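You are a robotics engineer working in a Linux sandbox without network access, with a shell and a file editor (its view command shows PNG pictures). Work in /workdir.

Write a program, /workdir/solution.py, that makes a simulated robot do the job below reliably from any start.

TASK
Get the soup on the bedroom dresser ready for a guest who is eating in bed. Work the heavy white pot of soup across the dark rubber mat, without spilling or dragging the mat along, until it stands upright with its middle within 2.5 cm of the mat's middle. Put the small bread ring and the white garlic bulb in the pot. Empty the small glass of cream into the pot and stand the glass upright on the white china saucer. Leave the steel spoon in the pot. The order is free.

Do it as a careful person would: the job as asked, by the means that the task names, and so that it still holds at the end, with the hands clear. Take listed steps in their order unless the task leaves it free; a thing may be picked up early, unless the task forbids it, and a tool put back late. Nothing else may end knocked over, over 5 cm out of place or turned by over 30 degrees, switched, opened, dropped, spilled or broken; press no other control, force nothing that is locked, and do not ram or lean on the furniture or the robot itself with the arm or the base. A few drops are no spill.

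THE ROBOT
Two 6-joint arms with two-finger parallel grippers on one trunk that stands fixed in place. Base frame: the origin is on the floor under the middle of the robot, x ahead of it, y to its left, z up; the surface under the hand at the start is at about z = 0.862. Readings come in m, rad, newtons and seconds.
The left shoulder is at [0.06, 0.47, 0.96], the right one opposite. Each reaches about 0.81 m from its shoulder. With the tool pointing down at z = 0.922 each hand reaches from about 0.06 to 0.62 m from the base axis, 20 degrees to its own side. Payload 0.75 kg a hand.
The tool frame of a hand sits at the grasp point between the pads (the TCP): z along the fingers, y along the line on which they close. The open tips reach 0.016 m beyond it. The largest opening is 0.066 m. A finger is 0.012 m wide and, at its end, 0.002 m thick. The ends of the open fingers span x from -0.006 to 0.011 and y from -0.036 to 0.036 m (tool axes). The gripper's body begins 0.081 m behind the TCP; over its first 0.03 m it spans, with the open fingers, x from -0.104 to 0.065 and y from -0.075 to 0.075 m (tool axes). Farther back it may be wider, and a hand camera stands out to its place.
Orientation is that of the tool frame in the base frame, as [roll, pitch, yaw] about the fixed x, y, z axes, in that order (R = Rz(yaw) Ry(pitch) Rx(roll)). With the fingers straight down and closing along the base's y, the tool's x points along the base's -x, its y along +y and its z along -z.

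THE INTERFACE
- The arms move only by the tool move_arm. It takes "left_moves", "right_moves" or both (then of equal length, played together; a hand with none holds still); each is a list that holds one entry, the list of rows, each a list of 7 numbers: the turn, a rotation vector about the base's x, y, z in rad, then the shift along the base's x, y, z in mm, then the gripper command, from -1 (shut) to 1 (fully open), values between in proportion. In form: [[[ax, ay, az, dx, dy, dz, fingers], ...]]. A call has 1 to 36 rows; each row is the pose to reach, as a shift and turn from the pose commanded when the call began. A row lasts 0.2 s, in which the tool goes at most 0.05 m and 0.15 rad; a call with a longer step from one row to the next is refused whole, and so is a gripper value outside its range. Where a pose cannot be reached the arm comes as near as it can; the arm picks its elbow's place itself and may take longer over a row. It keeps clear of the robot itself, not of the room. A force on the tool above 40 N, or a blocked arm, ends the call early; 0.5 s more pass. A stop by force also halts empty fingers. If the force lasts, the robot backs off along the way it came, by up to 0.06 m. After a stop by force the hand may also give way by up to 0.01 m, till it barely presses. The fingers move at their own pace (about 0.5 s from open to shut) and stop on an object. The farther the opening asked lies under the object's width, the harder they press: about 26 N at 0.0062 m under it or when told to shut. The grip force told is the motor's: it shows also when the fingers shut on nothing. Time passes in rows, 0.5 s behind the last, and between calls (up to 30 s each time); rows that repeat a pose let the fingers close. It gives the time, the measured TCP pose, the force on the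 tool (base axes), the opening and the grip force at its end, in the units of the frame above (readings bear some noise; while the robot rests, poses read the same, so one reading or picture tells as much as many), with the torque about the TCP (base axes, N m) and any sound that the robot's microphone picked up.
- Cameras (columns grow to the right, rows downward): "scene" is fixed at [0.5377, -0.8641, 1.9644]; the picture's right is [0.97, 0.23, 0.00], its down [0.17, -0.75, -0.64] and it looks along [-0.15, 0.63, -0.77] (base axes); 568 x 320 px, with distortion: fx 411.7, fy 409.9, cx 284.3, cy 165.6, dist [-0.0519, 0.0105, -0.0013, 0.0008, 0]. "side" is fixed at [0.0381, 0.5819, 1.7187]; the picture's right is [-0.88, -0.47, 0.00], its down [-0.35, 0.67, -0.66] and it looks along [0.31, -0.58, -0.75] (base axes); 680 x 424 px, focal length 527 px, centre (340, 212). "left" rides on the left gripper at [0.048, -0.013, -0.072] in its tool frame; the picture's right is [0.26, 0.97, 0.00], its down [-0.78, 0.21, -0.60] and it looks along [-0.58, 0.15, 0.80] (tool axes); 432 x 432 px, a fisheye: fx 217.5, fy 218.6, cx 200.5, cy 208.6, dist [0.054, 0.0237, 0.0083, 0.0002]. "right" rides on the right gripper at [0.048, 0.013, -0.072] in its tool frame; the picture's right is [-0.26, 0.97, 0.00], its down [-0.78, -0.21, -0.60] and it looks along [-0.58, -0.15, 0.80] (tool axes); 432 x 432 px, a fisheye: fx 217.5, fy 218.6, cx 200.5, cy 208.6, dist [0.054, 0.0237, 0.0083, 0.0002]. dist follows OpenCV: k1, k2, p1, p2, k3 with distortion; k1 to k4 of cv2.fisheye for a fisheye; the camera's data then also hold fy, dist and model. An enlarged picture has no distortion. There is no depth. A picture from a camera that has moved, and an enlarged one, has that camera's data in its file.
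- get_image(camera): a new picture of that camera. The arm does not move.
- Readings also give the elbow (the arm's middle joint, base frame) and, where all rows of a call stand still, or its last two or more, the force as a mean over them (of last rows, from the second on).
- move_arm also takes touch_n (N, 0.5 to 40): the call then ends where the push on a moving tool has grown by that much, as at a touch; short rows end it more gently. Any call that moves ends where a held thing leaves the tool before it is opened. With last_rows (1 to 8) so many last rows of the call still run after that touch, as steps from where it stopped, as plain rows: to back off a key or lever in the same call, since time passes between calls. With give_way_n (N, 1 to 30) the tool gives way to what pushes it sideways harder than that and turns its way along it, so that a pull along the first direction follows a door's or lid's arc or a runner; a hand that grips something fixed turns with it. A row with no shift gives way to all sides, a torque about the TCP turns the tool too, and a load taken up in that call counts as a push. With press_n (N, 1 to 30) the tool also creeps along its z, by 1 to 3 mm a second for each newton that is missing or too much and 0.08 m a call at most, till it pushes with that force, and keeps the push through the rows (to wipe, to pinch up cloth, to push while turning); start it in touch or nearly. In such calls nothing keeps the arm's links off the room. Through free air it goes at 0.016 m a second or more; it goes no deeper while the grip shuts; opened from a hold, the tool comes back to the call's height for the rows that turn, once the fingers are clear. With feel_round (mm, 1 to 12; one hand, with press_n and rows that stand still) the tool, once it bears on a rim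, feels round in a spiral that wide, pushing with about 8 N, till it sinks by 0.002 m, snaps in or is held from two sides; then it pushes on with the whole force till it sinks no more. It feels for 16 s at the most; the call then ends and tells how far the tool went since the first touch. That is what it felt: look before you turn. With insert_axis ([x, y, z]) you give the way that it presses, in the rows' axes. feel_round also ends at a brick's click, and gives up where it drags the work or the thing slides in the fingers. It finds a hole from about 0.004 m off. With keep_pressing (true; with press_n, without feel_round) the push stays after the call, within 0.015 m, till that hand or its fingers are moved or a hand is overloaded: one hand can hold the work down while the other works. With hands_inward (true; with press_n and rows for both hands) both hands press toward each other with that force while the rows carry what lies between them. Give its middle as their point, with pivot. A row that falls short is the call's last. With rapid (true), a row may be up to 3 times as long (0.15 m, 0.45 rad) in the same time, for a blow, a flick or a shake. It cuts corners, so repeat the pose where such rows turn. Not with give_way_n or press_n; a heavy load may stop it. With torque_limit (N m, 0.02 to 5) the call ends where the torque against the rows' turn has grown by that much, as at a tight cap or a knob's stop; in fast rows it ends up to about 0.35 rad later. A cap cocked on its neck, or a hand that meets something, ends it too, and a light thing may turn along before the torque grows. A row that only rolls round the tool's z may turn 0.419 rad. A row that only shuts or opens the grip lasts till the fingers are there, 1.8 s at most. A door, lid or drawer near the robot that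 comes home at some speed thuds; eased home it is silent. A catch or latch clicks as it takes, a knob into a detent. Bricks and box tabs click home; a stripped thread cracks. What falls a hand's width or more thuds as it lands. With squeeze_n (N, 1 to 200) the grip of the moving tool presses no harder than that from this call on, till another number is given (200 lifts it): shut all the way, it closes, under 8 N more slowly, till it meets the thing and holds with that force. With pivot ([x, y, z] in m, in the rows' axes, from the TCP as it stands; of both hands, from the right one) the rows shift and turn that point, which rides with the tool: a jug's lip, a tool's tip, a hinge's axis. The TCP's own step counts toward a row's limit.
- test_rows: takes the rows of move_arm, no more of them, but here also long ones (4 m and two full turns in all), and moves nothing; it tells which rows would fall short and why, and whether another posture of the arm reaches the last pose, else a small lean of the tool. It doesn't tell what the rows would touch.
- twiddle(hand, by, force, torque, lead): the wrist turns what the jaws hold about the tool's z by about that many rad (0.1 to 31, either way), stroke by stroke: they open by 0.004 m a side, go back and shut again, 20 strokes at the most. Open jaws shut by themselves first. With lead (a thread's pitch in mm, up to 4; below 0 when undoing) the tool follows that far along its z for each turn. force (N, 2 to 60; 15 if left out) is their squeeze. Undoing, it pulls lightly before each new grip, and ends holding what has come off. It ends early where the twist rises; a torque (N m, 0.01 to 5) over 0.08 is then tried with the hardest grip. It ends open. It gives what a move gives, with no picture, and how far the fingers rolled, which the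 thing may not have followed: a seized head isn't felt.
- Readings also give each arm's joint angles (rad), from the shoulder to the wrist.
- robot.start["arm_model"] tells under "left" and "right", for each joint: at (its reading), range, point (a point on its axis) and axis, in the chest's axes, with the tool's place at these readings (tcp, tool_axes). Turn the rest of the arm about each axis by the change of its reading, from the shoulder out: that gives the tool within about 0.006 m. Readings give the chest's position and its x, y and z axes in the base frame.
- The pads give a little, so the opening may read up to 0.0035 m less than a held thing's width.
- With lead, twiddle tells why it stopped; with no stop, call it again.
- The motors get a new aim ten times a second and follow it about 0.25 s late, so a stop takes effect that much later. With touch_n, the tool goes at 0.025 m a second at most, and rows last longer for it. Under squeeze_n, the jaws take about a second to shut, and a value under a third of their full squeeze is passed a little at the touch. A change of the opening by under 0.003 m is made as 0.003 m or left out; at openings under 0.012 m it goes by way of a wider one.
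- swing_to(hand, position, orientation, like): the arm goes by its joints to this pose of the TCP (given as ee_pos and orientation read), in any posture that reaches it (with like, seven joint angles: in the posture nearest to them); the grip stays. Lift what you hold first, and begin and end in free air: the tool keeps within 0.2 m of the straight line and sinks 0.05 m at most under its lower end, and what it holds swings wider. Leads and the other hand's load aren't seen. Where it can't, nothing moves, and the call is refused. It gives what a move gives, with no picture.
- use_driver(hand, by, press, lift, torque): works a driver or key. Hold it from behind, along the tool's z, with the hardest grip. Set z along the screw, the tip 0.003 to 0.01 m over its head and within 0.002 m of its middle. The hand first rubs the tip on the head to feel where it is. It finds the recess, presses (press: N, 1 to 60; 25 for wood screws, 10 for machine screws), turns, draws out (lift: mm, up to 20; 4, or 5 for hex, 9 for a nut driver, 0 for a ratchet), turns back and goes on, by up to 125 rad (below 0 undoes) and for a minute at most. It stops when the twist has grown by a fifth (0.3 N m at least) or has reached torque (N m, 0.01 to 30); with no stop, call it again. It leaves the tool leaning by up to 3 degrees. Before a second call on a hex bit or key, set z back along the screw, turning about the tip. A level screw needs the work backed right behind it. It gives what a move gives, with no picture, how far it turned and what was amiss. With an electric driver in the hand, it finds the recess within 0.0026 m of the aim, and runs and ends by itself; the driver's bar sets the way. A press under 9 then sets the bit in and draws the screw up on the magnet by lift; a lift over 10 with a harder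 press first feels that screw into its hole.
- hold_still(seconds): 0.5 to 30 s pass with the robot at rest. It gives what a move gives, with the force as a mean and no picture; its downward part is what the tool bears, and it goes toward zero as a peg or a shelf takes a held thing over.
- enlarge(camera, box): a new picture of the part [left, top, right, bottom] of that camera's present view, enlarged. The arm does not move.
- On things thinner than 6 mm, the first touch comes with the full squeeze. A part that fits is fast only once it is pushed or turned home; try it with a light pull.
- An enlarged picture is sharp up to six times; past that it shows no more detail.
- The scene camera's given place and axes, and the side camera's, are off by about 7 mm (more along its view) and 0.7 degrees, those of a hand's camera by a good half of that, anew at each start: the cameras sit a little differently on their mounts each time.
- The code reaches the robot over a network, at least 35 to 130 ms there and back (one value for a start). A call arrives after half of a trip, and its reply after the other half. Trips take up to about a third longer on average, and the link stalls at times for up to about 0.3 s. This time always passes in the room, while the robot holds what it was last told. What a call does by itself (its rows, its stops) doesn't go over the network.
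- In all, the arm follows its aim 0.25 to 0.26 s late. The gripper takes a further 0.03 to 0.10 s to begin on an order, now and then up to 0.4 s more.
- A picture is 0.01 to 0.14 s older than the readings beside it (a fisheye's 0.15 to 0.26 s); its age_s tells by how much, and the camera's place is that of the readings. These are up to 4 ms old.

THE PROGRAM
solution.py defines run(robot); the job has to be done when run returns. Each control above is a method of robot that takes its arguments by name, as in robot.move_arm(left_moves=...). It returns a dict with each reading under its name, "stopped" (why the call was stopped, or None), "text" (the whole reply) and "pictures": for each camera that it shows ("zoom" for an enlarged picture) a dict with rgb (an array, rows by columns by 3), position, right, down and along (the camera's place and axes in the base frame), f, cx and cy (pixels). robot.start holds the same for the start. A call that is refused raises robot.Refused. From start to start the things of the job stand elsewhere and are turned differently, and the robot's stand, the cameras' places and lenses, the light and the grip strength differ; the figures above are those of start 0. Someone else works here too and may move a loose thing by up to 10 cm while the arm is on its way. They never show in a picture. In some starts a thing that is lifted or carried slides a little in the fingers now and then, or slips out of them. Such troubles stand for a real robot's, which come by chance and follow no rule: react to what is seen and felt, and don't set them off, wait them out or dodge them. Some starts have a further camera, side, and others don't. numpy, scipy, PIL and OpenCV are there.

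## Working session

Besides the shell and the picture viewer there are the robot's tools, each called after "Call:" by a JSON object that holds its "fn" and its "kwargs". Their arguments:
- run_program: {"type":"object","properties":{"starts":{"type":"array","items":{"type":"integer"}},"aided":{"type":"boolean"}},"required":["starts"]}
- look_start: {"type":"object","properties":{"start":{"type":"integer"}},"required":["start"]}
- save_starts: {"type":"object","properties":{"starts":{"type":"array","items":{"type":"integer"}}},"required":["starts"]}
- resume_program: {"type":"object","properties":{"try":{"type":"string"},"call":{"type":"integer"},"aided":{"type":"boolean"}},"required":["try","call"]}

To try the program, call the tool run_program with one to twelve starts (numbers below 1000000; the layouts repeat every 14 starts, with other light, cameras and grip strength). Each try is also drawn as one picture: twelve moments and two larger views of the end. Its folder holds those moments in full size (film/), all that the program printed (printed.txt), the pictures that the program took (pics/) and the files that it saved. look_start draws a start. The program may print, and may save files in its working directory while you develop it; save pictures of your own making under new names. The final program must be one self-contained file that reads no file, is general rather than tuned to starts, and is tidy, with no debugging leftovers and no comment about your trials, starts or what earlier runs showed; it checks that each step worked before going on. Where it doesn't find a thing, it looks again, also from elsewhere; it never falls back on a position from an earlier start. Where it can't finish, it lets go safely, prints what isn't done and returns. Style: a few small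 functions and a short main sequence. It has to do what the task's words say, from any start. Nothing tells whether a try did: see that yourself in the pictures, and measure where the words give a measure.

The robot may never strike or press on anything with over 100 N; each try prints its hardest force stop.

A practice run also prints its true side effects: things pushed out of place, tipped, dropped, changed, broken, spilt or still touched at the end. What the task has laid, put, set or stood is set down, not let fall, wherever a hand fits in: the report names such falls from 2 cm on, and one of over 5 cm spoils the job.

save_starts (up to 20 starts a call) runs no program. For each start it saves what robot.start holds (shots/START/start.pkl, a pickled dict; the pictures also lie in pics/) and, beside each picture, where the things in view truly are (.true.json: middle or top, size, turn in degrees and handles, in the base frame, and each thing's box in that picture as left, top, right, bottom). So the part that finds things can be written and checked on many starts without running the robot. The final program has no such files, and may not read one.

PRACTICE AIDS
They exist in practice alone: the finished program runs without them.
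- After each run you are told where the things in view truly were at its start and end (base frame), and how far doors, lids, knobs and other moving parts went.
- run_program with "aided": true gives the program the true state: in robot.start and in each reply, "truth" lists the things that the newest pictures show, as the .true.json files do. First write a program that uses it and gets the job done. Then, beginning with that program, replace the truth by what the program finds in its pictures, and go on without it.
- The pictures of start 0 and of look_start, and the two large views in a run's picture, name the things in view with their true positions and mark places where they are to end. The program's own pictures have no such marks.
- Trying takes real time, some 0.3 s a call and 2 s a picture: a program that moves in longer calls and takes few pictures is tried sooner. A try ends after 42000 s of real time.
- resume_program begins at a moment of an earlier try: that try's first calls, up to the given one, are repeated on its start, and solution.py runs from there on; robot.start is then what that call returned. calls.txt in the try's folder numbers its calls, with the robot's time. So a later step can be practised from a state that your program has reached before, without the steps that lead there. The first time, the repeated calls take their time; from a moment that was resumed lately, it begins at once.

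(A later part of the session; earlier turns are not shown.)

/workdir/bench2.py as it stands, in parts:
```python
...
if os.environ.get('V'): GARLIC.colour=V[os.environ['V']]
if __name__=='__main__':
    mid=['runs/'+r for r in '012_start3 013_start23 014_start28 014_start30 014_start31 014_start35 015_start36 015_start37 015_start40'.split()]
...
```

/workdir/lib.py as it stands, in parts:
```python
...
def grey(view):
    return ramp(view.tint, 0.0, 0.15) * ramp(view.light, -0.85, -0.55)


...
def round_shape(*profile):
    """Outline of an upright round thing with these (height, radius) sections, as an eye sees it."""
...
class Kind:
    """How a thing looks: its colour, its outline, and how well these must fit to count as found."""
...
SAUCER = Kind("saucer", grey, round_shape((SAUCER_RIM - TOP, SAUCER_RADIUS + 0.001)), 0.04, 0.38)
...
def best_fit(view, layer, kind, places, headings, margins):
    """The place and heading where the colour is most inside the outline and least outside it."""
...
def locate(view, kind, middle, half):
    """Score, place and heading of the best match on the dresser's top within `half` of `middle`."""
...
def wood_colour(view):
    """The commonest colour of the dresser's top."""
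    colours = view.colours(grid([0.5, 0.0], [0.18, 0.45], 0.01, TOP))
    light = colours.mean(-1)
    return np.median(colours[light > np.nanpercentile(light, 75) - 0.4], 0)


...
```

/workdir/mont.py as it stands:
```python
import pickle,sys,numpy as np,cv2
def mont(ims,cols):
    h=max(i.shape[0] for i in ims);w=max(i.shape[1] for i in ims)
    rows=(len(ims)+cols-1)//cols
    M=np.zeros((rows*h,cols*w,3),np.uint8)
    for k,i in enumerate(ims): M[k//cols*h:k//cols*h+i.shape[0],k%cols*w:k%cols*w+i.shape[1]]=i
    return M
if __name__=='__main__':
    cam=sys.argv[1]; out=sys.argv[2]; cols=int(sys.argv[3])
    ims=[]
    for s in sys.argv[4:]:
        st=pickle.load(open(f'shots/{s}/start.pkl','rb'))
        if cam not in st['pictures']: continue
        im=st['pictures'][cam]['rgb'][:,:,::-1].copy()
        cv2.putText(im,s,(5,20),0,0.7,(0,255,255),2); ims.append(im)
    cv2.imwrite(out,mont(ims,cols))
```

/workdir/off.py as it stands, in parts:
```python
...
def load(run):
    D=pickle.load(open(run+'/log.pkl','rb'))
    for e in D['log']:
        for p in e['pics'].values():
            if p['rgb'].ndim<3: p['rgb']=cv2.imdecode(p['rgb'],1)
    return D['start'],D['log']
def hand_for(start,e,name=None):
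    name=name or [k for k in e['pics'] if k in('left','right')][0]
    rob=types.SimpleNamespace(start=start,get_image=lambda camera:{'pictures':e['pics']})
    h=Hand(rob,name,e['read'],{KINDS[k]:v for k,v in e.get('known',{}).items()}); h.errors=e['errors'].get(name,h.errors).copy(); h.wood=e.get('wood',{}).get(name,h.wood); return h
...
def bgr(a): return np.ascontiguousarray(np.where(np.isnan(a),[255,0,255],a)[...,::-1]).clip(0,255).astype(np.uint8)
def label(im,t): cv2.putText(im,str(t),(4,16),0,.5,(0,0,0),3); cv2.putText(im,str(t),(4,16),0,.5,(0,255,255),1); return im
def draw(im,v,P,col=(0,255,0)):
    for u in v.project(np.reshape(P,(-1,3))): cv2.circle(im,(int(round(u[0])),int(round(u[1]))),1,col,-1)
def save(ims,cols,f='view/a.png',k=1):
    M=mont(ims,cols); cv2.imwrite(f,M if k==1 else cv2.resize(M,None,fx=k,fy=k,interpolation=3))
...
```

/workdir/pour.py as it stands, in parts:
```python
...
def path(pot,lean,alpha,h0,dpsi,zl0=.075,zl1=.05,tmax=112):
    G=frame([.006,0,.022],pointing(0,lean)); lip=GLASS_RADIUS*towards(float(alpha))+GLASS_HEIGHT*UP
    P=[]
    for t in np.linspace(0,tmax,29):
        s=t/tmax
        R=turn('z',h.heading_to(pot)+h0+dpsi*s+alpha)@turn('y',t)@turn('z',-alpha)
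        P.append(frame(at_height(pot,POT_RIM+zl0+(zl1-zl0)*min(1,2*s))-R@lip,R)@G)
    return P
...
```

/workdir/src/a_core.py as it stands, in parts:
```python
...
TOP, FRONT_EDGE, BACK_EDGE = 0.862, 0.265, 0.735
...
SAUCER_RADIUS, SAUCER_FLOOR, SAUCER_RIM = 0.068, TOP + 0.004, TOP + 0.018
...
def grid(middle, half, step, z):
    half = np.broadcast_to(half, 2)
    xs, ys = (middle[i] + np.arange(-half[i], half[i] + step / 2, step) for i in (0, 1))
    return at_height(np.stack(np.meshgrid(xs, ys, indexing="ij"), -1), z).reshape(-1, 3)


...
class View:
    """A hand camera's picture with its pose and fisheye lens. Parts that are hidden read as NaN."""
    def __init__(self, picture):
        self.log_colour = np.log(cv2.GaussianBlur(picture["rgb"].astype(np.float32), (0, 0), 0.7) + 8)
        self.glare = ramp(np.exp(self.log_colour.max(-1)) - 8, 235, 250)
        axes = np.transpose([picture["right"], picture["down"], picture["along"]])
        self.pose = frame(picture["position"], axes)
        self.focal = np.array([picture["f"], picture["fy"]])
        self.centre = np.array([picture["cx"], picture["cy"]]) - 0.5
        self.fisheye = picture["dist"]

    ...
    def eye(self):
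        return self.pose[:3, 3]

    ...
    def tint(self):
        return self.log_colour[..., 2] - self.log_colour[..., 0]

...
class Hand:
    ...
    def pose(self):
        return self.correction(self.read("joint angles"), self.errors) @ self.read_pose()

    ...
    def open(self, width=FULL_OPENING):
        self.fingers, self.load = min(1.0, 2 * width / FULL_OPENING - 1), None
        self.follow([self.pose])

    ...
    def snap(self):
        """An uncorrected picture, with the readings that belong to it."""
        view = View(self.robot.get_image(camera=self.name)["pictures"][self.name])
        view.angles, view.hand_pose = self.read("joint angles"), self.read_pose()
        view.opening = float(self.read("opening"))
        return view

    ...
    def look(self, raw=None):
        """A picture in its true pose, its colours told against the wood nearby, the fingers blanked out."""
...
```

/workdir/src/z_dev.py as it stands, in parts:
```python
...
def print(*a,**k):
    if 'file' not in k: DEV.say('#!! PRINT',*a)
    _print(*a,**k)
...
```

Call:
{"fn": "run_program", "kwargs": {"starts": [49,50,51,52,53,54,55]}}

```text
start 49: the program ran to its end; ended at 416 s after 278 calls; force stops 0; side effects: none; picture: runs/024_start49/film.png
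truly, at the start (base frame, m): small enamel pot middle [0.42, -0.02, 0.908], turned 0.0 degrees; bar mat middle [0.42, -0.1, 0.864], turned -90.0 degrees; hard bread ring middle [0.311, -0.324, 0.867], turned 123.0 degrees; small pot top [0.42, -0.02, 0.87], turned 0.0 degrees; garlic middle [0.426, -0.359, 0.882], turned 5.0 degrees; small glass middle [0.323, 0.168, 0.89], turned 120.0 degrees; saucer top [0.51, 0.15, 0.866], turned -90.0 degrees; soup spoon middle [0.591, -0.118, 0.866], turned -90.0 degrees; humidifier dial middle [0.375, 0.37, 0.906], turned to 0.0 degrees (shut 0.0, open 90.0); lid middle [0.6, 0.5, 1.055], turned -90.0 degrees; air humidifier middle [0.494, 0.35, 1.009], turned -90.0 degrees; bottle of soft water middle [0.6, 0.5, 0.961], turned -90.0 degrees
truly, at the end (base frame, m): small enamel pot middle [0.417, -0.097, 0.908], turned 0.0 degrees; bar mat middle [0.42, -0.101, 0.864], turned -90.0 degrees; hard bread ring middle [0.409, -0.117, 0.891], turned -178.0 degrees; small pot top [0.417, -0.097, 0.87], turned 0.0 degrees; garlic middle [0.427, -0.055, 0.89], turned 66.0 degrees; small glass middle [0.516, 0.151, 0.894], turned 146.0 degrees; saucer top [0.51, 0.15, 0.866], turned -90.0 degrees; soup spoon middle [0.399, -0.104, 0.918], turned -76.0 degrees; humidifier dial middle [0.375, 0.37, 0.906], turned to 0.0 degrees (shut 0.0, open 90.0); air humidifier middle [0.494, 0.35, 1.009], turned -90.0 degrees; lid middle [0.6, 0.5, 1.055], turned -90.0 degrees; battery charger middle [0.525, -0.35, 0.877], turned -90.0 degrees; battery charger middle spring contact middle [0.566, -0.35, 0.888], slid to -0.0 (shut 0.0, open 0.004); radio volume knob middle [0.599, -0.349, 1.445], turned to 0.0 degrees (shut 0.0, open 270.0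); radio tuning knob middle [0.598, -0.389, 1.445], turned to 0.0 degrees (shut 0.0, open 270.0)
truly, parts that move: humidifier dial turns from 0 (shut) to 90 (open) degrees: 0 at the start, 0 to 0 on the way, 0 at the end; battery charger middle spring contact slides from 0 (shut) to 4 (open) mm: -0 at the start, -0 to -0 on the way, -0 at the end; battery charger right spring contact slides from 0 (shut) to 4 (open) mm: -0 at the start, -0 to -0 on the way, -0 at the end; battery charger left spring contact slides from 0 (shut) to 4 (open) mm: -0 at the start, -0 to -0 on the way, -0 at the end; radio volume knob turns from 0 (shut) to 270 (open) degrees: 0 at the start, 0 to 0 on the way, 0 at the end; left dresser top drawer slides from 0 (shut) to 300 (open) mm: 0 at the start, 0 to 0 on the way, 0 at the end; radio tuning knob turns from 0 (shut) to 270 (open) degrees: 0 at the start, 0 to 0 on the way, 0 at the end; right dresser top drawer slides from 0 (shut) to 300 (open) mm: 0 at the start, 0 to 0 on the way, 0 at the end

start 50: the program ran to its end; ended at 401 s after 270 calls; force stops 0; side effects: none; picture: runs/024_start50/film.png
truly, at the start (base frame, m): small enamel pot middle [0.42, -0.02, 0.908], turned 0.0 degrees; bar mat middle [0.42, -0.1, 0.864], turned -90.0 degrees; hard bread ring middle [0.37, -0.339, 0.867], turned 24.0 degrees; small pot top [0.42, -0.02, 0.87], turned 0.0 degrees; garlic middle [0.409, -0.418, 0.882], turned 39.0 degrees; small glass middle [0.391, 0.146, 0.89], turned -146.0 degrees; saucer top [0.648, 0.147, 0.866], turned -104.0 degrees; soup spoon middle [0.591, -0.118, 0.866], turned -90.0 degrees; humidifier dial middle [0.375, 0.37, 0.906], turned to 0.0 degrees (shut 0.0, open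 90.0); lid middle [0.6, 0.5, 1.055], turned -90.0 degrees; air humidifier middle [0.494, 0.35, 1.009], turned -90.0 degrees; bottle of soft water middle [0.6, 0.5, 0.961], turned -90.0 degrees; radio volume knob middle [0.599, -0.349, 1.445], turned to 0.0 degrees (shut 0.0, open 270.0); battery charger middle [0.525, -0.35, 0.877], turned -90.0 degrees; radio tuning knob middle [0.598, -0.389, 1.445], turned to 0.0 degrees (shut 0.0, open 270.0); home preserves book middle [0.628, 0.422, 1.496], turned -90.0 degrees
truly, at the end (base frame, m): small enamel pot middle [0.416, -0.1, 0.908], turned 0.0 degrees; bar mat middle [0.42, -0.101, 0.864], turned -90.0 degrees; hard bread ring middle [0.422, -0.147, 0.89], turned -18.0 degrees; small pot top [0.416, -0.1, 0.87], turned 0.0 degrees; garlic middle [0.419, -0.069, 0.89], turned 113.0 degrees; small glass middle [0.629, 0.148, 0.894], turned -122.0 degrees; saucer top [0.648, 0.147, 0.866], turned -104.0 degrees; soup spoon middle [0.401, -0.11, 0.917], turned -78.0 degrees; humidifier dial middle [0.375, 0.37, 0.906], turned to 0.0 degrees (shut 0.0, open 90.0); air humidifier middle [0.494, 0.35, 1.009], turned -90.0 degrees; lid middle [0.6, 0.5, 1.055], turned -90.0 degrees; battery charger middle [0.525, -0.35, 0.877], turned -90.0 degrees; radio volume knob middle [0.599, -0.349, 1.445], turned to 0.0 degrees (shut 0.0, open 270.0); radio tuning knob middle [0.598, -0.389, 1.445], turned to 0.0 degrees (shut 0.0, open 270.0); bottle of soft water middle [0.6, 0.5, 0.961], turned -90.0 degrees
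truly, parts that move: humidifier dial turns from 0 (shut) to 90 (open) degrees: 0 at the start, 0 to 0 on the way, 0 at the end; radio volume knob turns from 0 (shut) to 270 (open) degrees: 0 at the start, 0 to 0 on the way, 0 at the end; radio tuning knob turns from 0 (shut) to 270 (open) degrees: 0 at the start, 0 to 0 on the way, 0 at the end; battery charger left spring contact slides from 0 (shut) to 4 (open) mm: -0 at the start, -0 to -0 on the way, -0 at the end; battery charger middle spring contact slides from 0 (shut) to 4 (open) mm: -0 at the start, -0 to -0 on the way, -0 at the end; battery charger right spring contact slides from 0 (shut) to 4 (open) mm: -0 at the start, -0 to -0 on the way, -0 at the end; left dresser top drawer slides from 0 (shut) to 300 (open) mm: 0 at the start, 0 to 0 on the way, 0 at the end; right dresser top drawer slides from 0 (shut) to 300 (open) mm: 0 at the start, 0 to 0 on the way, 0 at the end

start 51: the program ran to its end; ended at 453 s after 323 calls; force stops 0; side effects: none; picture: runs/024_start51/film.png
truly, at the start (base frame, m): small enamel pot middle [0.42, 0.03, 0.908], turned 0.0 degrees; bar mat middle [0.42, -0.05, 0.864], turned -90.0 degrees; hard bread ring middle [0.295, -0.398, 0.867], turned 98.0 degrees; small pot top [0.42, 0.03, 0.87], turned 0.0 degrees; garlic middle [0.426, -0.309, 0.882], turned -172.0 degrees; small glass middle [0.394, 0.255, 0.89], turned 103.0 degrees; saucer top [0.565, 0.203, 0.866], turned -168.0 degrees; soup spoon middle [0.591, -0.068, 0.866], turned -90.0 degrees; humidifier dial middle [0.375, 0.42, 0.906], turned to 0.0 degrees (shut 0.0, open 90.0); air humidifier middle [0.494, 0.4, 1.009], turned -90.0 degrees; lid middle [0.6, 0.55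, 1.055], turned -90.0 degrees; bottle of soft water middle [0.6, 0.55, 0.961], turned -90.0 degrees
truly, at the end (base frame, m): small enamel pot middle [0.414, -0.046, 0.908], turned 1.0 degrees; bar mat middle [0.421, -0.049, 0.864], turned -90.0 degrees; hard bread ring middle [0.413, -0.085, 0.89], turned -103.0 degrees; small pot top [0.414, -0.046, 0.87], turned 1.0 degrees; garlic middle [0.415, -0.019, 0.89], turned -115.0 degrees; small glass middle [0.568, 0.21, 0.894], turned 115.0 degrees; saucer top [0.565, 0.203, 0.866], turned -168.0 degrees; soup spoon middle [0.402, -0.055, 0.916], turned -72.0 degrees; humidifier dial middle [0.375, 0.42, 0.906], turned to 0.0 degrees (shut 0.0, open 90.0); air humidifier middle [0.494, 0.4, 1.009], turned -90.0 degrees; battery charger middle [0.525, -0.3, 0.877], turned -90.0 degrees; battery charger middle spring contact middle [0.566, -0.3, 0.888], slid to -0.0 (shut 0.0, open 0.004); radio tuning knob middle [0.599, -0.339, 1.445], turned to 0.0 degrees (shut 0.0, open 270.0); radio volume knob middle [0.599, -0.299, 1.445], turned to 0.0 degrees (shut 0.0, open 270.0); phone charging pad middle [0.528, -0.5, 0.867], turned -90.0 degrees
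truly, parts that move: humidifier dial turns from 0 (shut) to 90 (open) degrees: 0 at the start, 0 to 0 on the way, 0 at the end; battery charger middle spring contact slides from 0 (shut) to 4 (open) mm: -0 at the start, -0 to -0 on the way, -0 at the end; radio volume knob turns from 0 (shut) to 270 (open) degrees: 0 at the start, 0 to 0 on the way, 0 at the end; battery charger left spring contact slides from 0 (shut) to 4 (open) mm: -0 at the start, -0 to -0 on the way, -0 at the end; battery charger right spring contact slides from 0 (shut) to 4 (open) mm: -0 at the start, -0 to -0 on the way, -0 at the end; radio tuning knob turns from 0 (shut) to 270 (open) degrees: 0 at the start, 0 to 0 on the way, 0 at the end; left dresser top drawer slides from 0 (shut) to 300 (open) mm: 0 at the start, 0 to 0 on the way, 0 at the end; right dresser top drawer slides from 0 (shut) to 300 (open) mm: 0 at the start, 0 to 0 on the way, 0 at the end
add_ring: the right hand was stopped in row 15 (right hand): the held thing left the tool; the commanded pose is now the measured one

start 52: the program ran to its end; ended at 401 s after 263 calls; force stops 0; side effects: none; picture: runs/024_start52/film.png
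truly, at the start (base frame, m): small enamel pot middle [0.42, 0.03, 0.908], turned 0.0 degrees; bar mat middle [0.42, -0.05, 0.864], turned -90.0 degrees; hard bread ring middle [0.31, -0.275, 0.867], turned 87.0 degrees; small pot top [0.42, 0.03, 0.87], turned 0.0 degrees; garlic middle [0.368, -0.403, 0.882], turned -133.0 degrees; small glass middle [0.358, 0.214, 0.89], turned -33.0 degrees; saucer top [0.587, 0.202, 0.866], turned 179.0 degrees; soup spoon middle [0.591, -0.068, 0.866], turned -90.0 degrees; humidifier dial middle [0.375, 0.42, 0.906], turned to 0.0 degrees (shut 0.0, open 90.0); air humidifier middle [0.494, 0.4, 1.009], turned -90.0 degrees; lid middle [0.6, 0.55, 1.055], turned -90.0 degrees; bottle of soft water middle [0.6, 0.55, 0.961], turned -90.0 degrees
truly, at the end (base frame, m): small enamel pot middle [0.417, -0.046, 0.908], turned 0.0 degrees; bar mat middle [0.42, -0.051, 0.864], turned -90.0 degrees; hard bread ring middle [0.416, -0.093, 0.891], turned 119.0 degrees; small pot top [0.417, -0.046, 0.87], turned 0.0 degrees; garlic middle [0.426, -0.032, 0.89], turned -70.0 degrees; small glass middle [0.585, 0.207, 0.894], turned -6.0 degrees; saucer top [0.587, 0.202, 0.866], turned 179.0 degrees; soup spoon middle [0.405, -0.058, 0.916], turned -76.0 degrees; air humidifier middle [0.494, 0.4, 1.009], turned -90.0 degrees; battery charger middle [0.525, -0.3, 0.877], turned -90.0 degrees; lid middle [0.6, 0.55, 1.055], turned -90.0 degrees; radio tuning knob middle [0.599, -0.339, 1.445], turned to 0.0 degrees (shut 0.0, open 270.0); radio volume knob middle [0.599, -0.299, 1.445], turned to 0.0 degrees (shut 0.0, open 270.0)
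truly, parts that move: humidifier dial turns from 0 (shut) to 90 (open) degrees: 0 at the start, 0 to 0 on the way, 0 at the end; radio volume knob turns from 0 (shut) to 270 (open) degrees: 0 at the start, 0 to 0 on the way, 0 at the end; battery charger left spring contact slides from 0 (shut) to 4 (open) mm: -0 at the start, -0 to -0 on the way, -0 at the end; battery charger middle spring contact slides from 0 (shut) to 4 (open) mm: -0 at the start, -0 to -0 on the way, -0 at the end; battery charger right spring contact slides from 0 (shut) to 4 (open) mm: -0 at the start, -0 to -0 on the way, -0 at the end; radio tuning knob turns from 0 (shut) to 270 (open) degrees: 0 at the start, 0 to 0 on the way, 0 at the end; left dresser top drawer slides from 0 (shut) to 300 (open) mm: 0 at the start, 0 to 0 on the way, 0 at the end; right dresser top drawer slides from 0 (shut) to 300 (open) mm: 0 at the start, 0 to 0 on the way, 0 at the end

start 53: the program ran to its end; ended at 446 s after 291 calls; force stops 0; side effects: none; picture: runs/024_start53/film.png
truly, at the start (base frame, m): small enamel pot middle [0.42, 0.03, 0.908], turned 0.0 degrees; bar mat middle [0.42, -0.05, 0.864], turned -90.0 degrees; hard bread ring middle [0.406, -0.312, 0.867], turned -25.0 degrees; small pot top [0.42, 0.03, 0.87], turned 0.0 degrees; garlic middle [0.402, -0.408, 0.882], turned 171.0 degrees; small glass middle [0.354, 0.254, 0.89], turned 137.0 degrees; saucer top [0.546, 0.191, 0.866], turned 87.0 degrees; soup spoon middle [0.591, -0.068, 0.866], turned -90.0 degrees; humidifier dial middle [0.375, 0.42, 0.906], turned to 0.0 degrees (shut 0.0, open 90.0); air humidifier middle [0.494, 0.4, 1.009], turned -90.0 degrees; lid middle [0.6, 0.55,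 1.055], turned -90.0 degrees; bottle of soft water middle [0.6, 0.55, 0.961], turned -90.0 degrees; radio volume knob middle [0.599, -0.299, 1.445], turned to 0.0 degrees (shut 0.0, open 270.0); battery charger middle [0.525, -0.3, 0.877], turned -90.0 degrees; radio tuning knob middle [0.599, -0.339, 1.445], turned to 0.0 degrees (shut 0.0, open 270.0); battery charger left spring contact middle [0.566, -0.281, 0.888], slid to -0.0 (shut 0.0, open 0.004)
truly, at the end (base frame, m): small enamel pot middle [0.419, -0.05, 0.908], turned 0.0 degrees; bar mat middle [0.42, -0.048, 0.864], turned -90.0 degrees; hard bread ring middle [0.415, -0.073, 0.89], turned -54.0 degrees; small pot top [0.419, -0.05, 0.87], turned 0.0 degrees; garlic middle [0.426, -0.016, 0.89], turned -108.0 degrees; small glass middle [0.553, 0.187, 0.894], turned 131.0 degrees; saucer top [0.546, 0.191, 0.866], turned 87.0 degrees; soup spoon middle [0.405, -0.057, 0.917], turned -76.0 degrees; humidifier dial middle [0.375, 0.42, 0.906], turned to 0.0 degrees (shut 0.0, open 90.0); air humidifier middle [0.494, 0.4, 1.009], turned -90.0 degrees; battery charger middle [0.525, -0.3, 0.877], turned -90.0 degrees; lid middle [0.6, 0.55, 1.055], turned -90.0 degrees; battery charger right spring contact middle [0.566, -0.319, 0.888], slid to -0.0 (shut 0.0, open 0.004); radio tuning knob middle [0.599, -0.339, 1.445], turned to 0.0 degrees (shut 0.0, open 270.0); battery charger middle spring contact middle [0.566, -0.3, 0.888], slid to -0.0 (shut 0.0, open 0.004); radio volume knob middle [0.599, -0.299, 1.445], turned to 0.0 degrees (shut 0.0, open 270.0)
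truly, parts that move: humidifier dial turns from 0 (shut) to 90 (open) degrees: 0 at the start, 0 to 0 on the way, 0 at the end; radio volume knob turns from 0 (shut) to 270 (open) degrees: 0 at the start, 0 to 0 on the way, 0 at the end; radio tuning knob turns from 0 (shut) to 270 (open) degrees: 0 at the start, 0 to 0 on the way, 0 at the end; battery charger left spring contact slides from 0 (shut) to 4 (open) mm: -0 at the start, -0 to -0 on the way, -0 at the end; battery charger middle spring contact slides from 0 (shut) to 4 (open) mm: -0 at the start, -0 to -0 on the way, -0 at the end; battery charger right spring contact slides from 0 (shut) to 4 (open) mm: -0 at the start, -0 to -0 on the way, -0 at the end; left dresser top drawer slides from 0 (shut) to 300 (open) mm: 0 at the start, 0 to 0 on the way, 0 at the end; right dresser top drawer slides from 0 (shut) to 300 (open) mm: 0 at the start, 0 to 0 on the way, 0 at the end
stand_glass: the saucer is no longer in its place
lay_spoon_aside: the right hand was stopped in row 6 (right hand): the held thing left the tool; the commanded pose is now the measured one

start 54: the program ran to its end; ended at 439 s after 292 calls; force stops 0; side effects: none; picture: runs/024_start54/film.png
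truly, at the start (base frame, m): small enamel pot middle [0.42, 0.03, 0.908], turned 0.0 degrees; bar mat middle [0.42, -0.05, 0.864], turned -90.0 degrees; hard bread ring middle [0.319, -0.244, 0.867], turned -33.0 degrees; small pot top [0.42, 0.03, 0.87], turned 0.0 degrees; garlic middle [0.42, -0.247, 0.882], turned -156.0 degrees; small glass middle [0.319, 0.179, 0.89], turned 42.0 degrees; saucer top [0.558, 0.205, 0.866], turned -10.0 degrees; soup spoon middle [0.591, -0.067, 0.866], turned -90.0 degrees; humidifier dial middle [0.375, 0.42, 0.906], turned to 0.0 degrees (shut 0.0, open 90.0); air humidifier middle [0.494, 0.4, 1.009], turned -90.0 degrees; lid middle [0.6, 0.55, 1.055], turned -90.0 degrees; desk fan vanes middle [0.531, -0.71, 1.082], turned to 0.0 degrees (shut 0.0, open 180.0); phone charging pad middle [0.528, -0.5, 0.867], turned -90.0 degrees; bottle of soft water middle [0.6, 0.55, 0.961], turned -90.0 degrees; battery charger middle [0.525, -0.3, 0.877], turned -90.0 degrees; desk fan speed dial middle [0.515, -0.71, 0.909], turned to 0.0 degrees (shut 0.0, open 120.0)
truly, at the end (base frame, m): small enamel pot middle [0.417, -0.051, 0.908], turned 0.0 degrees; bar mat middle [0.421, -0.05, 0.864], turned -90.0 degrees; hard bread ring middle [0.414, -0.088, 0.891], turned 12.0 degrees; small pot top [0.417, -0.051, 0.87], turned 0.0 degrees; garlic middle [0.422, -0.02, 0.89], turned -106.0 degrees; small glass middle [0.559, 0.203, 0.894], turned 83.0 degrees; saucer top [0.558, 0.205, 0.866], turned -10.0 degrees; soup spoon middle [0.404, -0.059, 0.917], turned -75.0 degrees; humidifier dial middle [0.375, 0.42, 0.906], turned to 0.0 degrees (shut 0.0, open 90.0); air humidifier middle [0.494, 0.4, 1.009], turned -90.0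 degrees; battery charger middle [0.525, -0.3, 0.877], turned -90.0 degrees; lid middle [0.6, 0.55, 1.055], turned -90.0 degrees; radio tuning knob middle [0.599, -0.339, 1.445], turned to 0.0 degrees (shut 0.0, open 270.0); radio volume knob middle [0.599, -0.299, 1.445], turned to 0.0 degrees (shut 0.0, open 270.0)
truly, parts that move: humidifier dial turns from 0 (shut) to 90 (open) degrees: 0 at the start, 0 to 0 on the way, 0 at the end; desk fan vanes turns from 0 (shut) to 180 (open) degrees: 0 at the start, 0 to 0 on the way, 0 at the end; desk fan speed dial turns from 0 (shut) to 120 (open) degrees: 0 at the start, 0 to 0 on the way, 0 at the end; radio volume knob turns from 0 (shut) to 270 (open) degrees: 0 at the start, 0 to 0 on the way, 0 at the end; battery charger left spring contact slides from 0 (shut) to 4 (open) mm: -0 at the start, -0 to -0 on the way, -0 at the end; battery charger middle spring contact slides from 0 (shut) to 4 (open) mm: -0 at the start, -0 to -0 on the way, -0 at the end; battery charger right spring contact slides from 0 (shut) to 4 (open) mm: -0 at the start, -0 to -0 on the way, -0 at the end; radio tuning knob turns from 0 (shut) to 270 (open) degrees: 0 at the start, 0 to 0 on the way, 0 at the end

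start 55: the program ran to its end; ended at 406 s after 278 calls; force stops 0; side effects: none; picture: runs/024_start55/film.png
truly, at the start (base frame, m): small enamel pot middle [0.42, 0.03, 0.908], turned 0.0 degrees; bar mat middle [0.42, -0.05, 0.864], turned -90.0 degrees; hard bread ring middle [0.36, -0.271, 0.867], turned -157.0 degrees; small pot top [0.42, 0.03, 0.87], turned 0.0 degrees; garlic middle [0.404, -0.356, 0.882], turned 152.0 degrees; small glass middle [0.338, 0.162, 0.89], turned -65.0 degrees; saucer top [0.478, 0.2, 0.866], turned -1.0 degrees; soup spoon middle [0.591, -0.067, 0.866], turned -90.0 degrees; humidifier dial middle [0.375, 0.42, 0.906], turned to 0.0 degrees (shut 0.0, open 90.0); air humidifier middle [0.494, 0.4, 1.009], turned -90.0 degrees; lid middle [0.6, 0.55, 1.055], turned -90.0 degrees; desk fan vanes middle [0.531, -0.71, 1.082], turned to 0.0 degrees (shut 0.0, open 180.0); phone charging pad middle [0.528, -0.5, 0.867], turned -90.0 degrees; bottle of soft water middle [0.6, 0.55, 0.961], turned -90.0 degrees; battery charger middle [0.525, -0.3, 0.877], turned -90.0 degrees; desk fan speed dial middle [0.515, -0.71, 0.909], turned to 0.0 degrees (shut 0.0, open 120.0)
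truly, at the end (base frame, m): small enamel pot middle [0.415, -0.048, 0.908], turned 0.0 degrees; bar mat middle [0.42, -0.051, 0.864], turned -90.0 degrees; hard bread ring middle [0.404, -0.089, 0.891], turned -140.0 degrees; small pot top [0.415, -0.048, 0.87], turned 0.0 degrees; garlic middle [0.418, -0.024, 0.89], turned -140.0 degrees; small glass middle [0.484, 0.204, 0.894], turned -29.0 degrees; saucer top [0.478, 0.2, 0.866], turned -1.0 degrees; soup spoon middle [0.402, -0.058, 0.916], turned -75.0 degrees; humidifier dial middle [0.375, 0.42, 0.906], turned to 0.0 degrees (shut 0.0, open 90.0); air humidifier middle [0.494, 0.4, 1.009], turned -90.0 degrees; battery charger middle [0.525, -0.3, 0.877], turned -90.0 degrees; saucer middle [0.478, 0.2, 0.872], turned -1.0 degrees; lid middle [0.6, 0.55, 1.055], turned -90.0 degrees; battery charger right spring contact middle [0.566, -0.319, 0.888], slid to -0.0 (shut 0.0, open 0.004); battery charger middle spring contact middle [0.566, -0.3, 0.888], slid to -0.0 (shut 0.0, open 0.004); radio tuning knob middle [0.599, -0.339, 1.445], turned to 0.0 degrees (shut 0.0, open 270.0)
truly, parts that move: humidifier dial turns from 0 (shut) to 90 (open) degrees: 0 at the start, 0 to 0 on the way, 0 at the end; desk fan vanes turns from 0 (shut) to 180 (open) degrees: 0 at the start, 0 to 0 on the way, 0 at the end; desk fan speed dial turns from 0 (shut) to 120 (open) degrees: 0 at the start, 0 to 0 on the way, 0 at the end; battery charger left spring contact slides from 0 (shut) to 4 (open) mm: -0 at the start, -0 to -0 on the way, -0 at the end; battery charger middle spring contact slides from 0 (shut) to 4 (open) mm: -0 at the start, -0 to -0 on the way, -0 at the end; battery charger right spring contact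 slides from 0 (shut) to 4 (open) mm: -0 at the start, -0 to -0 on the way, -0 at the end; left dresser top drawer slides from 0 (shut) to 300 (open) mm: 0 at the start, 0 to 0 on the way, 0 at the end; right dresser top drawer slides from 0 (shut) to 300 (open) mm: 0 at the start, 0 to 0 on the way, 0 at the end
```

```bash
cd /workdir && ls runs/024_start53/pics | grep left.png | tr '\n' ' '; python3 - <<'E'
from off import *
fs=sorted(glob.glob('runs/024_start53/pics/*left.png'))[-8:]
save([label(cv2.imread(f),f[-12:]) for f in fs],4,'/tmp/a.png')
E
sed -n 58,82p runs/024_start53/calls.txt | tr '\n' ';'
```

```text
000_left.png 023_left.png 026_left.png 028_left.png 031_left.png 033_left.png 036_left.png 040_left.png 042_left.png 043_left.png 044_left.png 050_left.png 051_left.png 063_left.png 077_left.png 082_left.png 087_left.png 091_left.png 094_left.png 105_left.png 58 108.9 s move_arm;59 115.5 s move_arm;60 116.9 s move_arm;61 117.0 s get_image;62 120.1 s move_arm;63 121.5 s move_arm;64 122.9 s move_arm;65 123.0 s get_image;66 124.5 s move_arm;67 125.9 s move_arm;68 127.1 s move_arm;69 128.3 s move_arm;70 128.4 s get_image;71 129.9 s move_arm;72 131.3 s move_arm;73 131.4 s get_image;74 133.1 s move_arm;75 134.7 s move_arm;76 134.8 s get_image;77 136.2 s move_arm;78 137.6 s move_arm;79 138.4 s move_arm;80 139.4 s move_arm;81 140.3 s move_arm;82 141.3 s move_arm;
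```

View /tmp/a.png

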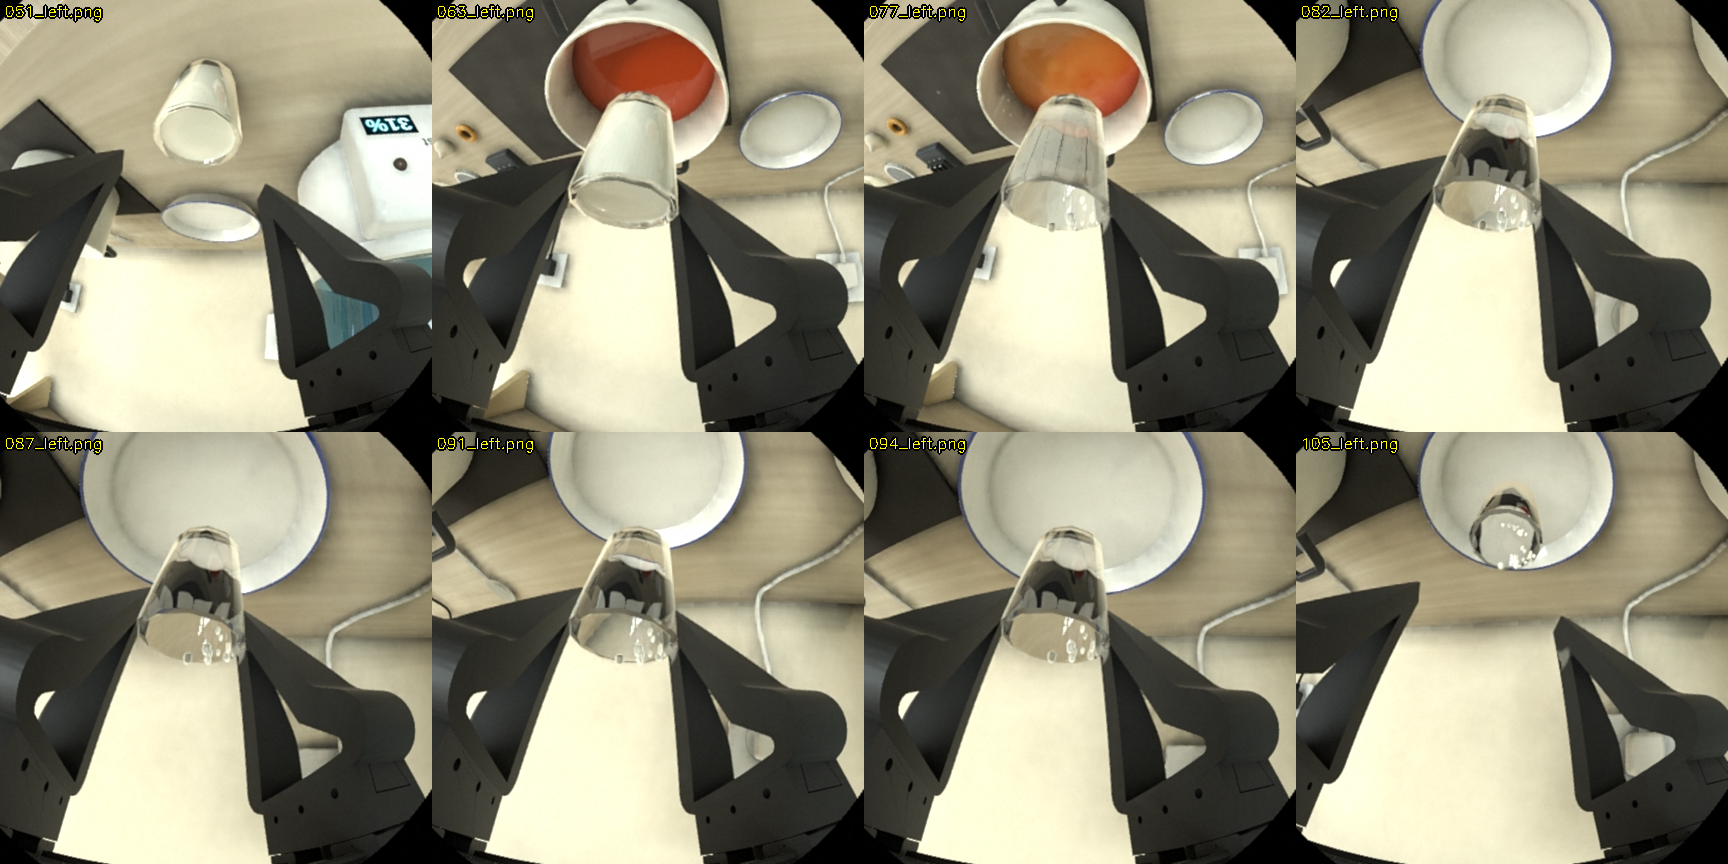

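```bash
cd /workdir && cat > fj.py <<'E'
"""views from a final run's pics (approximate calibration taken from a dev run of the same layout)"""
from off import *
import json
def pic(f):
    p=json.load(open(f[:-4]+'.json')); p['rgb']=cv2.imread(f)[...,::-1]; return p
def view_like(f,dev,wood):
    start,L=dev; p=pic(f); name='left' if 'left' in f else 'right'
    e=min((e for e in L if name in e['pics'] and np.any(e['errors'][name])),key=lambda e:np.linalg.norm(np.subtract(e['pics'][name]['position'],p['position']))+np.linalg.norm(np.subtract(e['pics'][name]['along'],p['along']))*.1)
    h=hand_for(start,e); raw0=h.snap(); v=View(p); v.angles=raw0.angles; v.opening=raw0.opening; v.hand_pose=v.pose@np.linalg.inv(raw0.pose)@raw0.hand_pose
    h.wood=wood; return h.look(v)
if __name__=='__main__':
    dev=load('runs/023_start25'); d='runs/024_start53/pics/'
    wood=wood_colour(View(pic(d+'023_left.png'))); ims=[];b=[]
    for n in('082','087','091','094'):
        v=view_like(d+n+'_left.png',dev,wood); r=locate(v,SAUCER,[.555,.19],.04); print(n,r,'shift',(View(pic(d+n+'_left.png')).log_colour-wood-v.log_colour)[60,200])
        im=bgr(np.repeat(grey(v)[...,None],3,-1)*255); draw(im,v,SAUCER.shape(r[1][None],0,v.eye,0)); ims.append(im[:250]); b.append(bgr(np.repeat((v.tint[...,None]+.15)/.4,3,-1)*255)[:250])
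    cv2.imwrite('/tmp/a.png',np.vstack([np.hstack(ims),np.hstack(b)]))
E
python3 fj.py
```

```text
082 (np.float64(0.7698846769332885), array([0.5617, 0.1856, 0.862 ]), np.float64(0.0)) shift [-0.1287 -0.1412 -0.1797]
087 (np.float64(0.49343000758777966), array([0.5583, 0.1844, 0.862 ]), np.float64(0.0)) shift [-0.1765 -0.1974 -0.2381]
091 (np.float64(0.6635138854319915), array([0.5617, 0.1867, 0.862 ]), np.float64(0.0)) shift [-0.0954 -0.1192 -0.1657]
094 (np.float64(0.5619165629580402), array([0.5683, 0.1867, 0.862 ]), np.float64(0.0)) shift [-0.1686 -0.1894 -0.2348]
```

View /tmp/a.png

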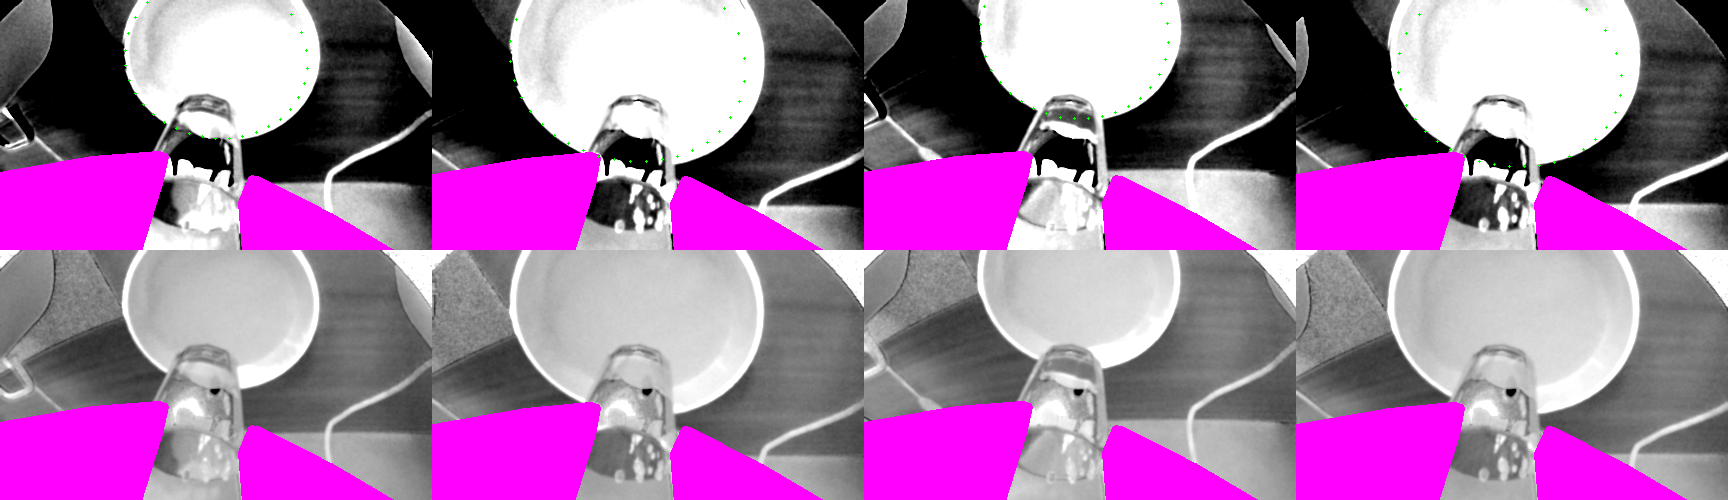

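```bash
cd /workdir && cat > sr.py <<'E'
from off import *
import os
V=[]
for r in sorted(glob.glob('runs/01[0-5]_*')+glob.glob('runs/023_*')):
    if not os.path.exists(r+'/log.pkl'): continue
    start,L=load(r); row=[]
    for e in L:
        for nm,mid,half,res in e.get('loc',[]):
            if nm=='saucer':
                v=hand_for(start,e).look(); lay=grey(v); best=[]
                for rad in np.arange(.064,.080,.001):
                    k=Kind('s',grey,round_shape((SAUCER_RIM-TOP,rad)),.04,.3)
                    s,p,_=best_fit(v,lay,k,grid(res[1],.016,.001,TOP),[0.],(.001,.002,.004)); best.append((s,rad,p))
                s,rad,p=max(best,key=lambda x:x[0]); row.append('%s h%.0f r%.0f d%s'%(e['who'].split('>')[1][:5],(v.eye[2]-TOP)*1e3,rad*1e3,np.round((res[1]-p)[:2]*1e3).astype(int)))
    print(r[5:],' | '.join(row))
E
python3 sr.py
```

```text
010_start16 sight h359 r74 d[-4 -2] | look_ h174 r72 d[ 4 -1] | look_ h155 r73 d[ 4 -2]
010_start21 sight h358 r76 d[-7 -2] | look_ h174 r74 d[ 6 -1] | look_ h157 r75 d[ 7 -1]
010_start24 sight h353 r74 d[-6  0] | look_ h162 r73 d[4 1] | look_ h150 r74 d[4 3]
010_start25 sight h351 r75 d[-7  0] | look_ h160 r73 d[ 0 -3] | look_ h151 r74 d[5 3]
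010_start26 sight h360 r75 d[-7 -1] | look_ h169 r73 d[ 5 -2] | look_ h153 r74 d[ 5 -1]
010_start27 sight h353 r74 d[-5  1] | look_ h166 r72 d[1 0] | look_ h152 r72 d[ 2 -1]
011_start18 sight h349 r74 d[-7  0] | look_ h172 r72 d[1 3] | look_ h154 r72 d[ 1 -3]
011_start24 sight h351 r74 d[-6  0] | look_ h160 r72 d[3 2] | look_ h159 r73 d[ 3 -3]
011_start25 sight h354 r75 d[-8 -2] | look_ h164 r74 d[ 3 -5] | look_ h150 r74 d[6 2]
011_start3 sight h357 r75 d[8 0] | look_ h165 r72 d[2 3] | look_ h147 r73 d[ 4 -3]
012_start18 sight h351 r73 d[-6  0] | look_ h165 r72 d[ 0 -3] | look_ h145 r72 d[ 2 -3]
012_start24 sight h351 r74 d[-6 -1] | look_ h163 r72 d[ 0 -3] | look_ h145 r73 d[ 4 -3]
012_start25 sight h353 r75 d[-8 -3] | look_ h163 r74 d[5 2] | look_ h161 r74 d[ 3 -5]
012_start3 sight h355 r74 d[ 7 -1] | look_ h164 r72 d[ 5 -1] | look_ h148 r73 d[ 4 -2]
013_start19 sight h354 r74 d[-5 -3] | look_ h160 r73 d[3 3] | check h109 r74 d[1 6] | look_ h144 r74 d[ 6 -1]
013_start22 sight h349 r74 d[-8  0] | look_ h166 r73 d[-4 -3] | check h116 r73 d[-5 -1] | look_ h144 r73 d[-4 -2]
013_start23 sight h355 r73 d[-4  0] | look_ h169 r72 d[1 3] | check h117 r72 d[-2 -2] | look_ h151 r72 d[ 3 -2]
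014_start28 sight h347 r74 d[8 0] | look_ h162 r72 d[ 4 -2] | hover h116 r73 d[1 4] | look_ h147 r73 d[ 5 -2]
014_start30 sight h348 r74 d[ 7 -1] | look_ h165 r72 d[1 3] | hover h119 r73 d[4 3] | look_ h148 r73 d[ 5 -1]
014_start31 sight h357 r74 d[-6  1] | look_ h166 r73 d[2 3] | hover h119 r73 d[0 5] | look_ h150 r73 d[ 4 -4]
014_start32 sight h352 r74 d[-7 -2] | look_ h166 r72 d[ 2 -3] | hover h118 r72 d[ 1 -3] | look_ h147 r72 d[ 1 -3]
014_start33 sight h359 r75 d[-6 -3] | look_ h170 r74 d[2 5] | hover h123 r76 d[0 8] | look_ h153 r75 d[ 6 -4]
014_start34 sight h359 r73 d[-6 -1] | look_ h166 r72 d[ 0 -4] | hover h125 r74 d[3 5] | look_ h157 r73 d[ 3 -4]
014_start35 sight h354 r74 d[-6 -3] | look_ h165 r73 d[-7 -1] | hover h121 r73 d[-6 -1] | look_ h154 r73 d[ 3 -3]
015_start29 sight h364 r74 d[ 6 -1] | look_ h171 r72 d[ 3 -1] | hover h124 r73 d[-1  3] | look_ h146 r73 d[ 5 -1]
015_start36 sight h347 r74 d[-8  0] | look_ h168 r73 d[-6  0] | hover h122 r73 d[-2 -3] | look_ h147 r73 d[-5 -2]
015_start37 sight h354 r73 d[-5 -1] | look_ h166 r72 d[1 3] | hover h122 r73 d[ 0 -3] | look_ h148 r72 d[ 3 -3]
015_start38 sight h355 r74 d[-6 -2] | look_ h165 r72 d[1 3] | hover h119 r73 d[-1  3] | look_ h152 r73 d[ 5 -2]
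015_start39 sight h360 r74 d[-6 -2] | look_ h168 r74 d[3 4] | hover h121 r73 d[2 4] | look_ h155 r74 d[ 3 -5]
015_start40 sight h354 r74 d[-6 -3] | look_ h164 r73 d[ 5 -2] | hover h118 r73 d[ 0 -4] | look_ h146 r73 d[5 1]
015_start41 sight h351 r74 d[7 0] | look_ h164 r72 d[ 4 -1] | hover h120 r72 d[1 3] | look_ h151 r72 d[ 4 -1]
023_start24 sight h353 r74 d[-6  1] | look_ h168 r73 d[-7 -1] | hover h124 r73 d[-6 -1] | look_ h157 r73 d[ 4 -4]
023_start25 sight h356 r75 d[-8 -1] | look_ h174 r74 d[4 3] | hover h129 r75 d[2 6] | look_ h162 r74 d[ 6 -2]
023_start3 sight h355 r74 d[ 8 -1] | look_ h173 r72 d[ 4 -2] | hover h123 r73 d[2 3] | look_ h156 r72 d[ 3 -3]
023_start30 sight h347 r74 d[ 5 -3] | look_ h176 r72 d[ 4 -2] | hover h127 r73 d[3 3] | look_ h151 r72 d[ 4 -1]
023_start33 sight h362 r74 d[-6 -2] | look_ h178 r73 d[3 3] | hover h132 r74 d[8 1] | look_ h153 r73 d[ 3 -3]
023_start36 sight h347 r73 d[-7  0] | look_ h170 r73 d[-3 -3] | hover h126 r73 d[-7 -1] | look_ h145 r73 d[-5 -1]
023_start41 sight h351 r74 d[7 0] | look_ h175 r72 d[ 4 -1] | hover h127 r74 d[1 5] | look_ h159 r73 d[ 5 -1]
023_start47 sight h361 r74 d[ 7 -1] | look_ h175 r73 d[3 3] | hover h128 r73 d[-1  5] | look_ h148 r74 d[ 4 -3]
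```

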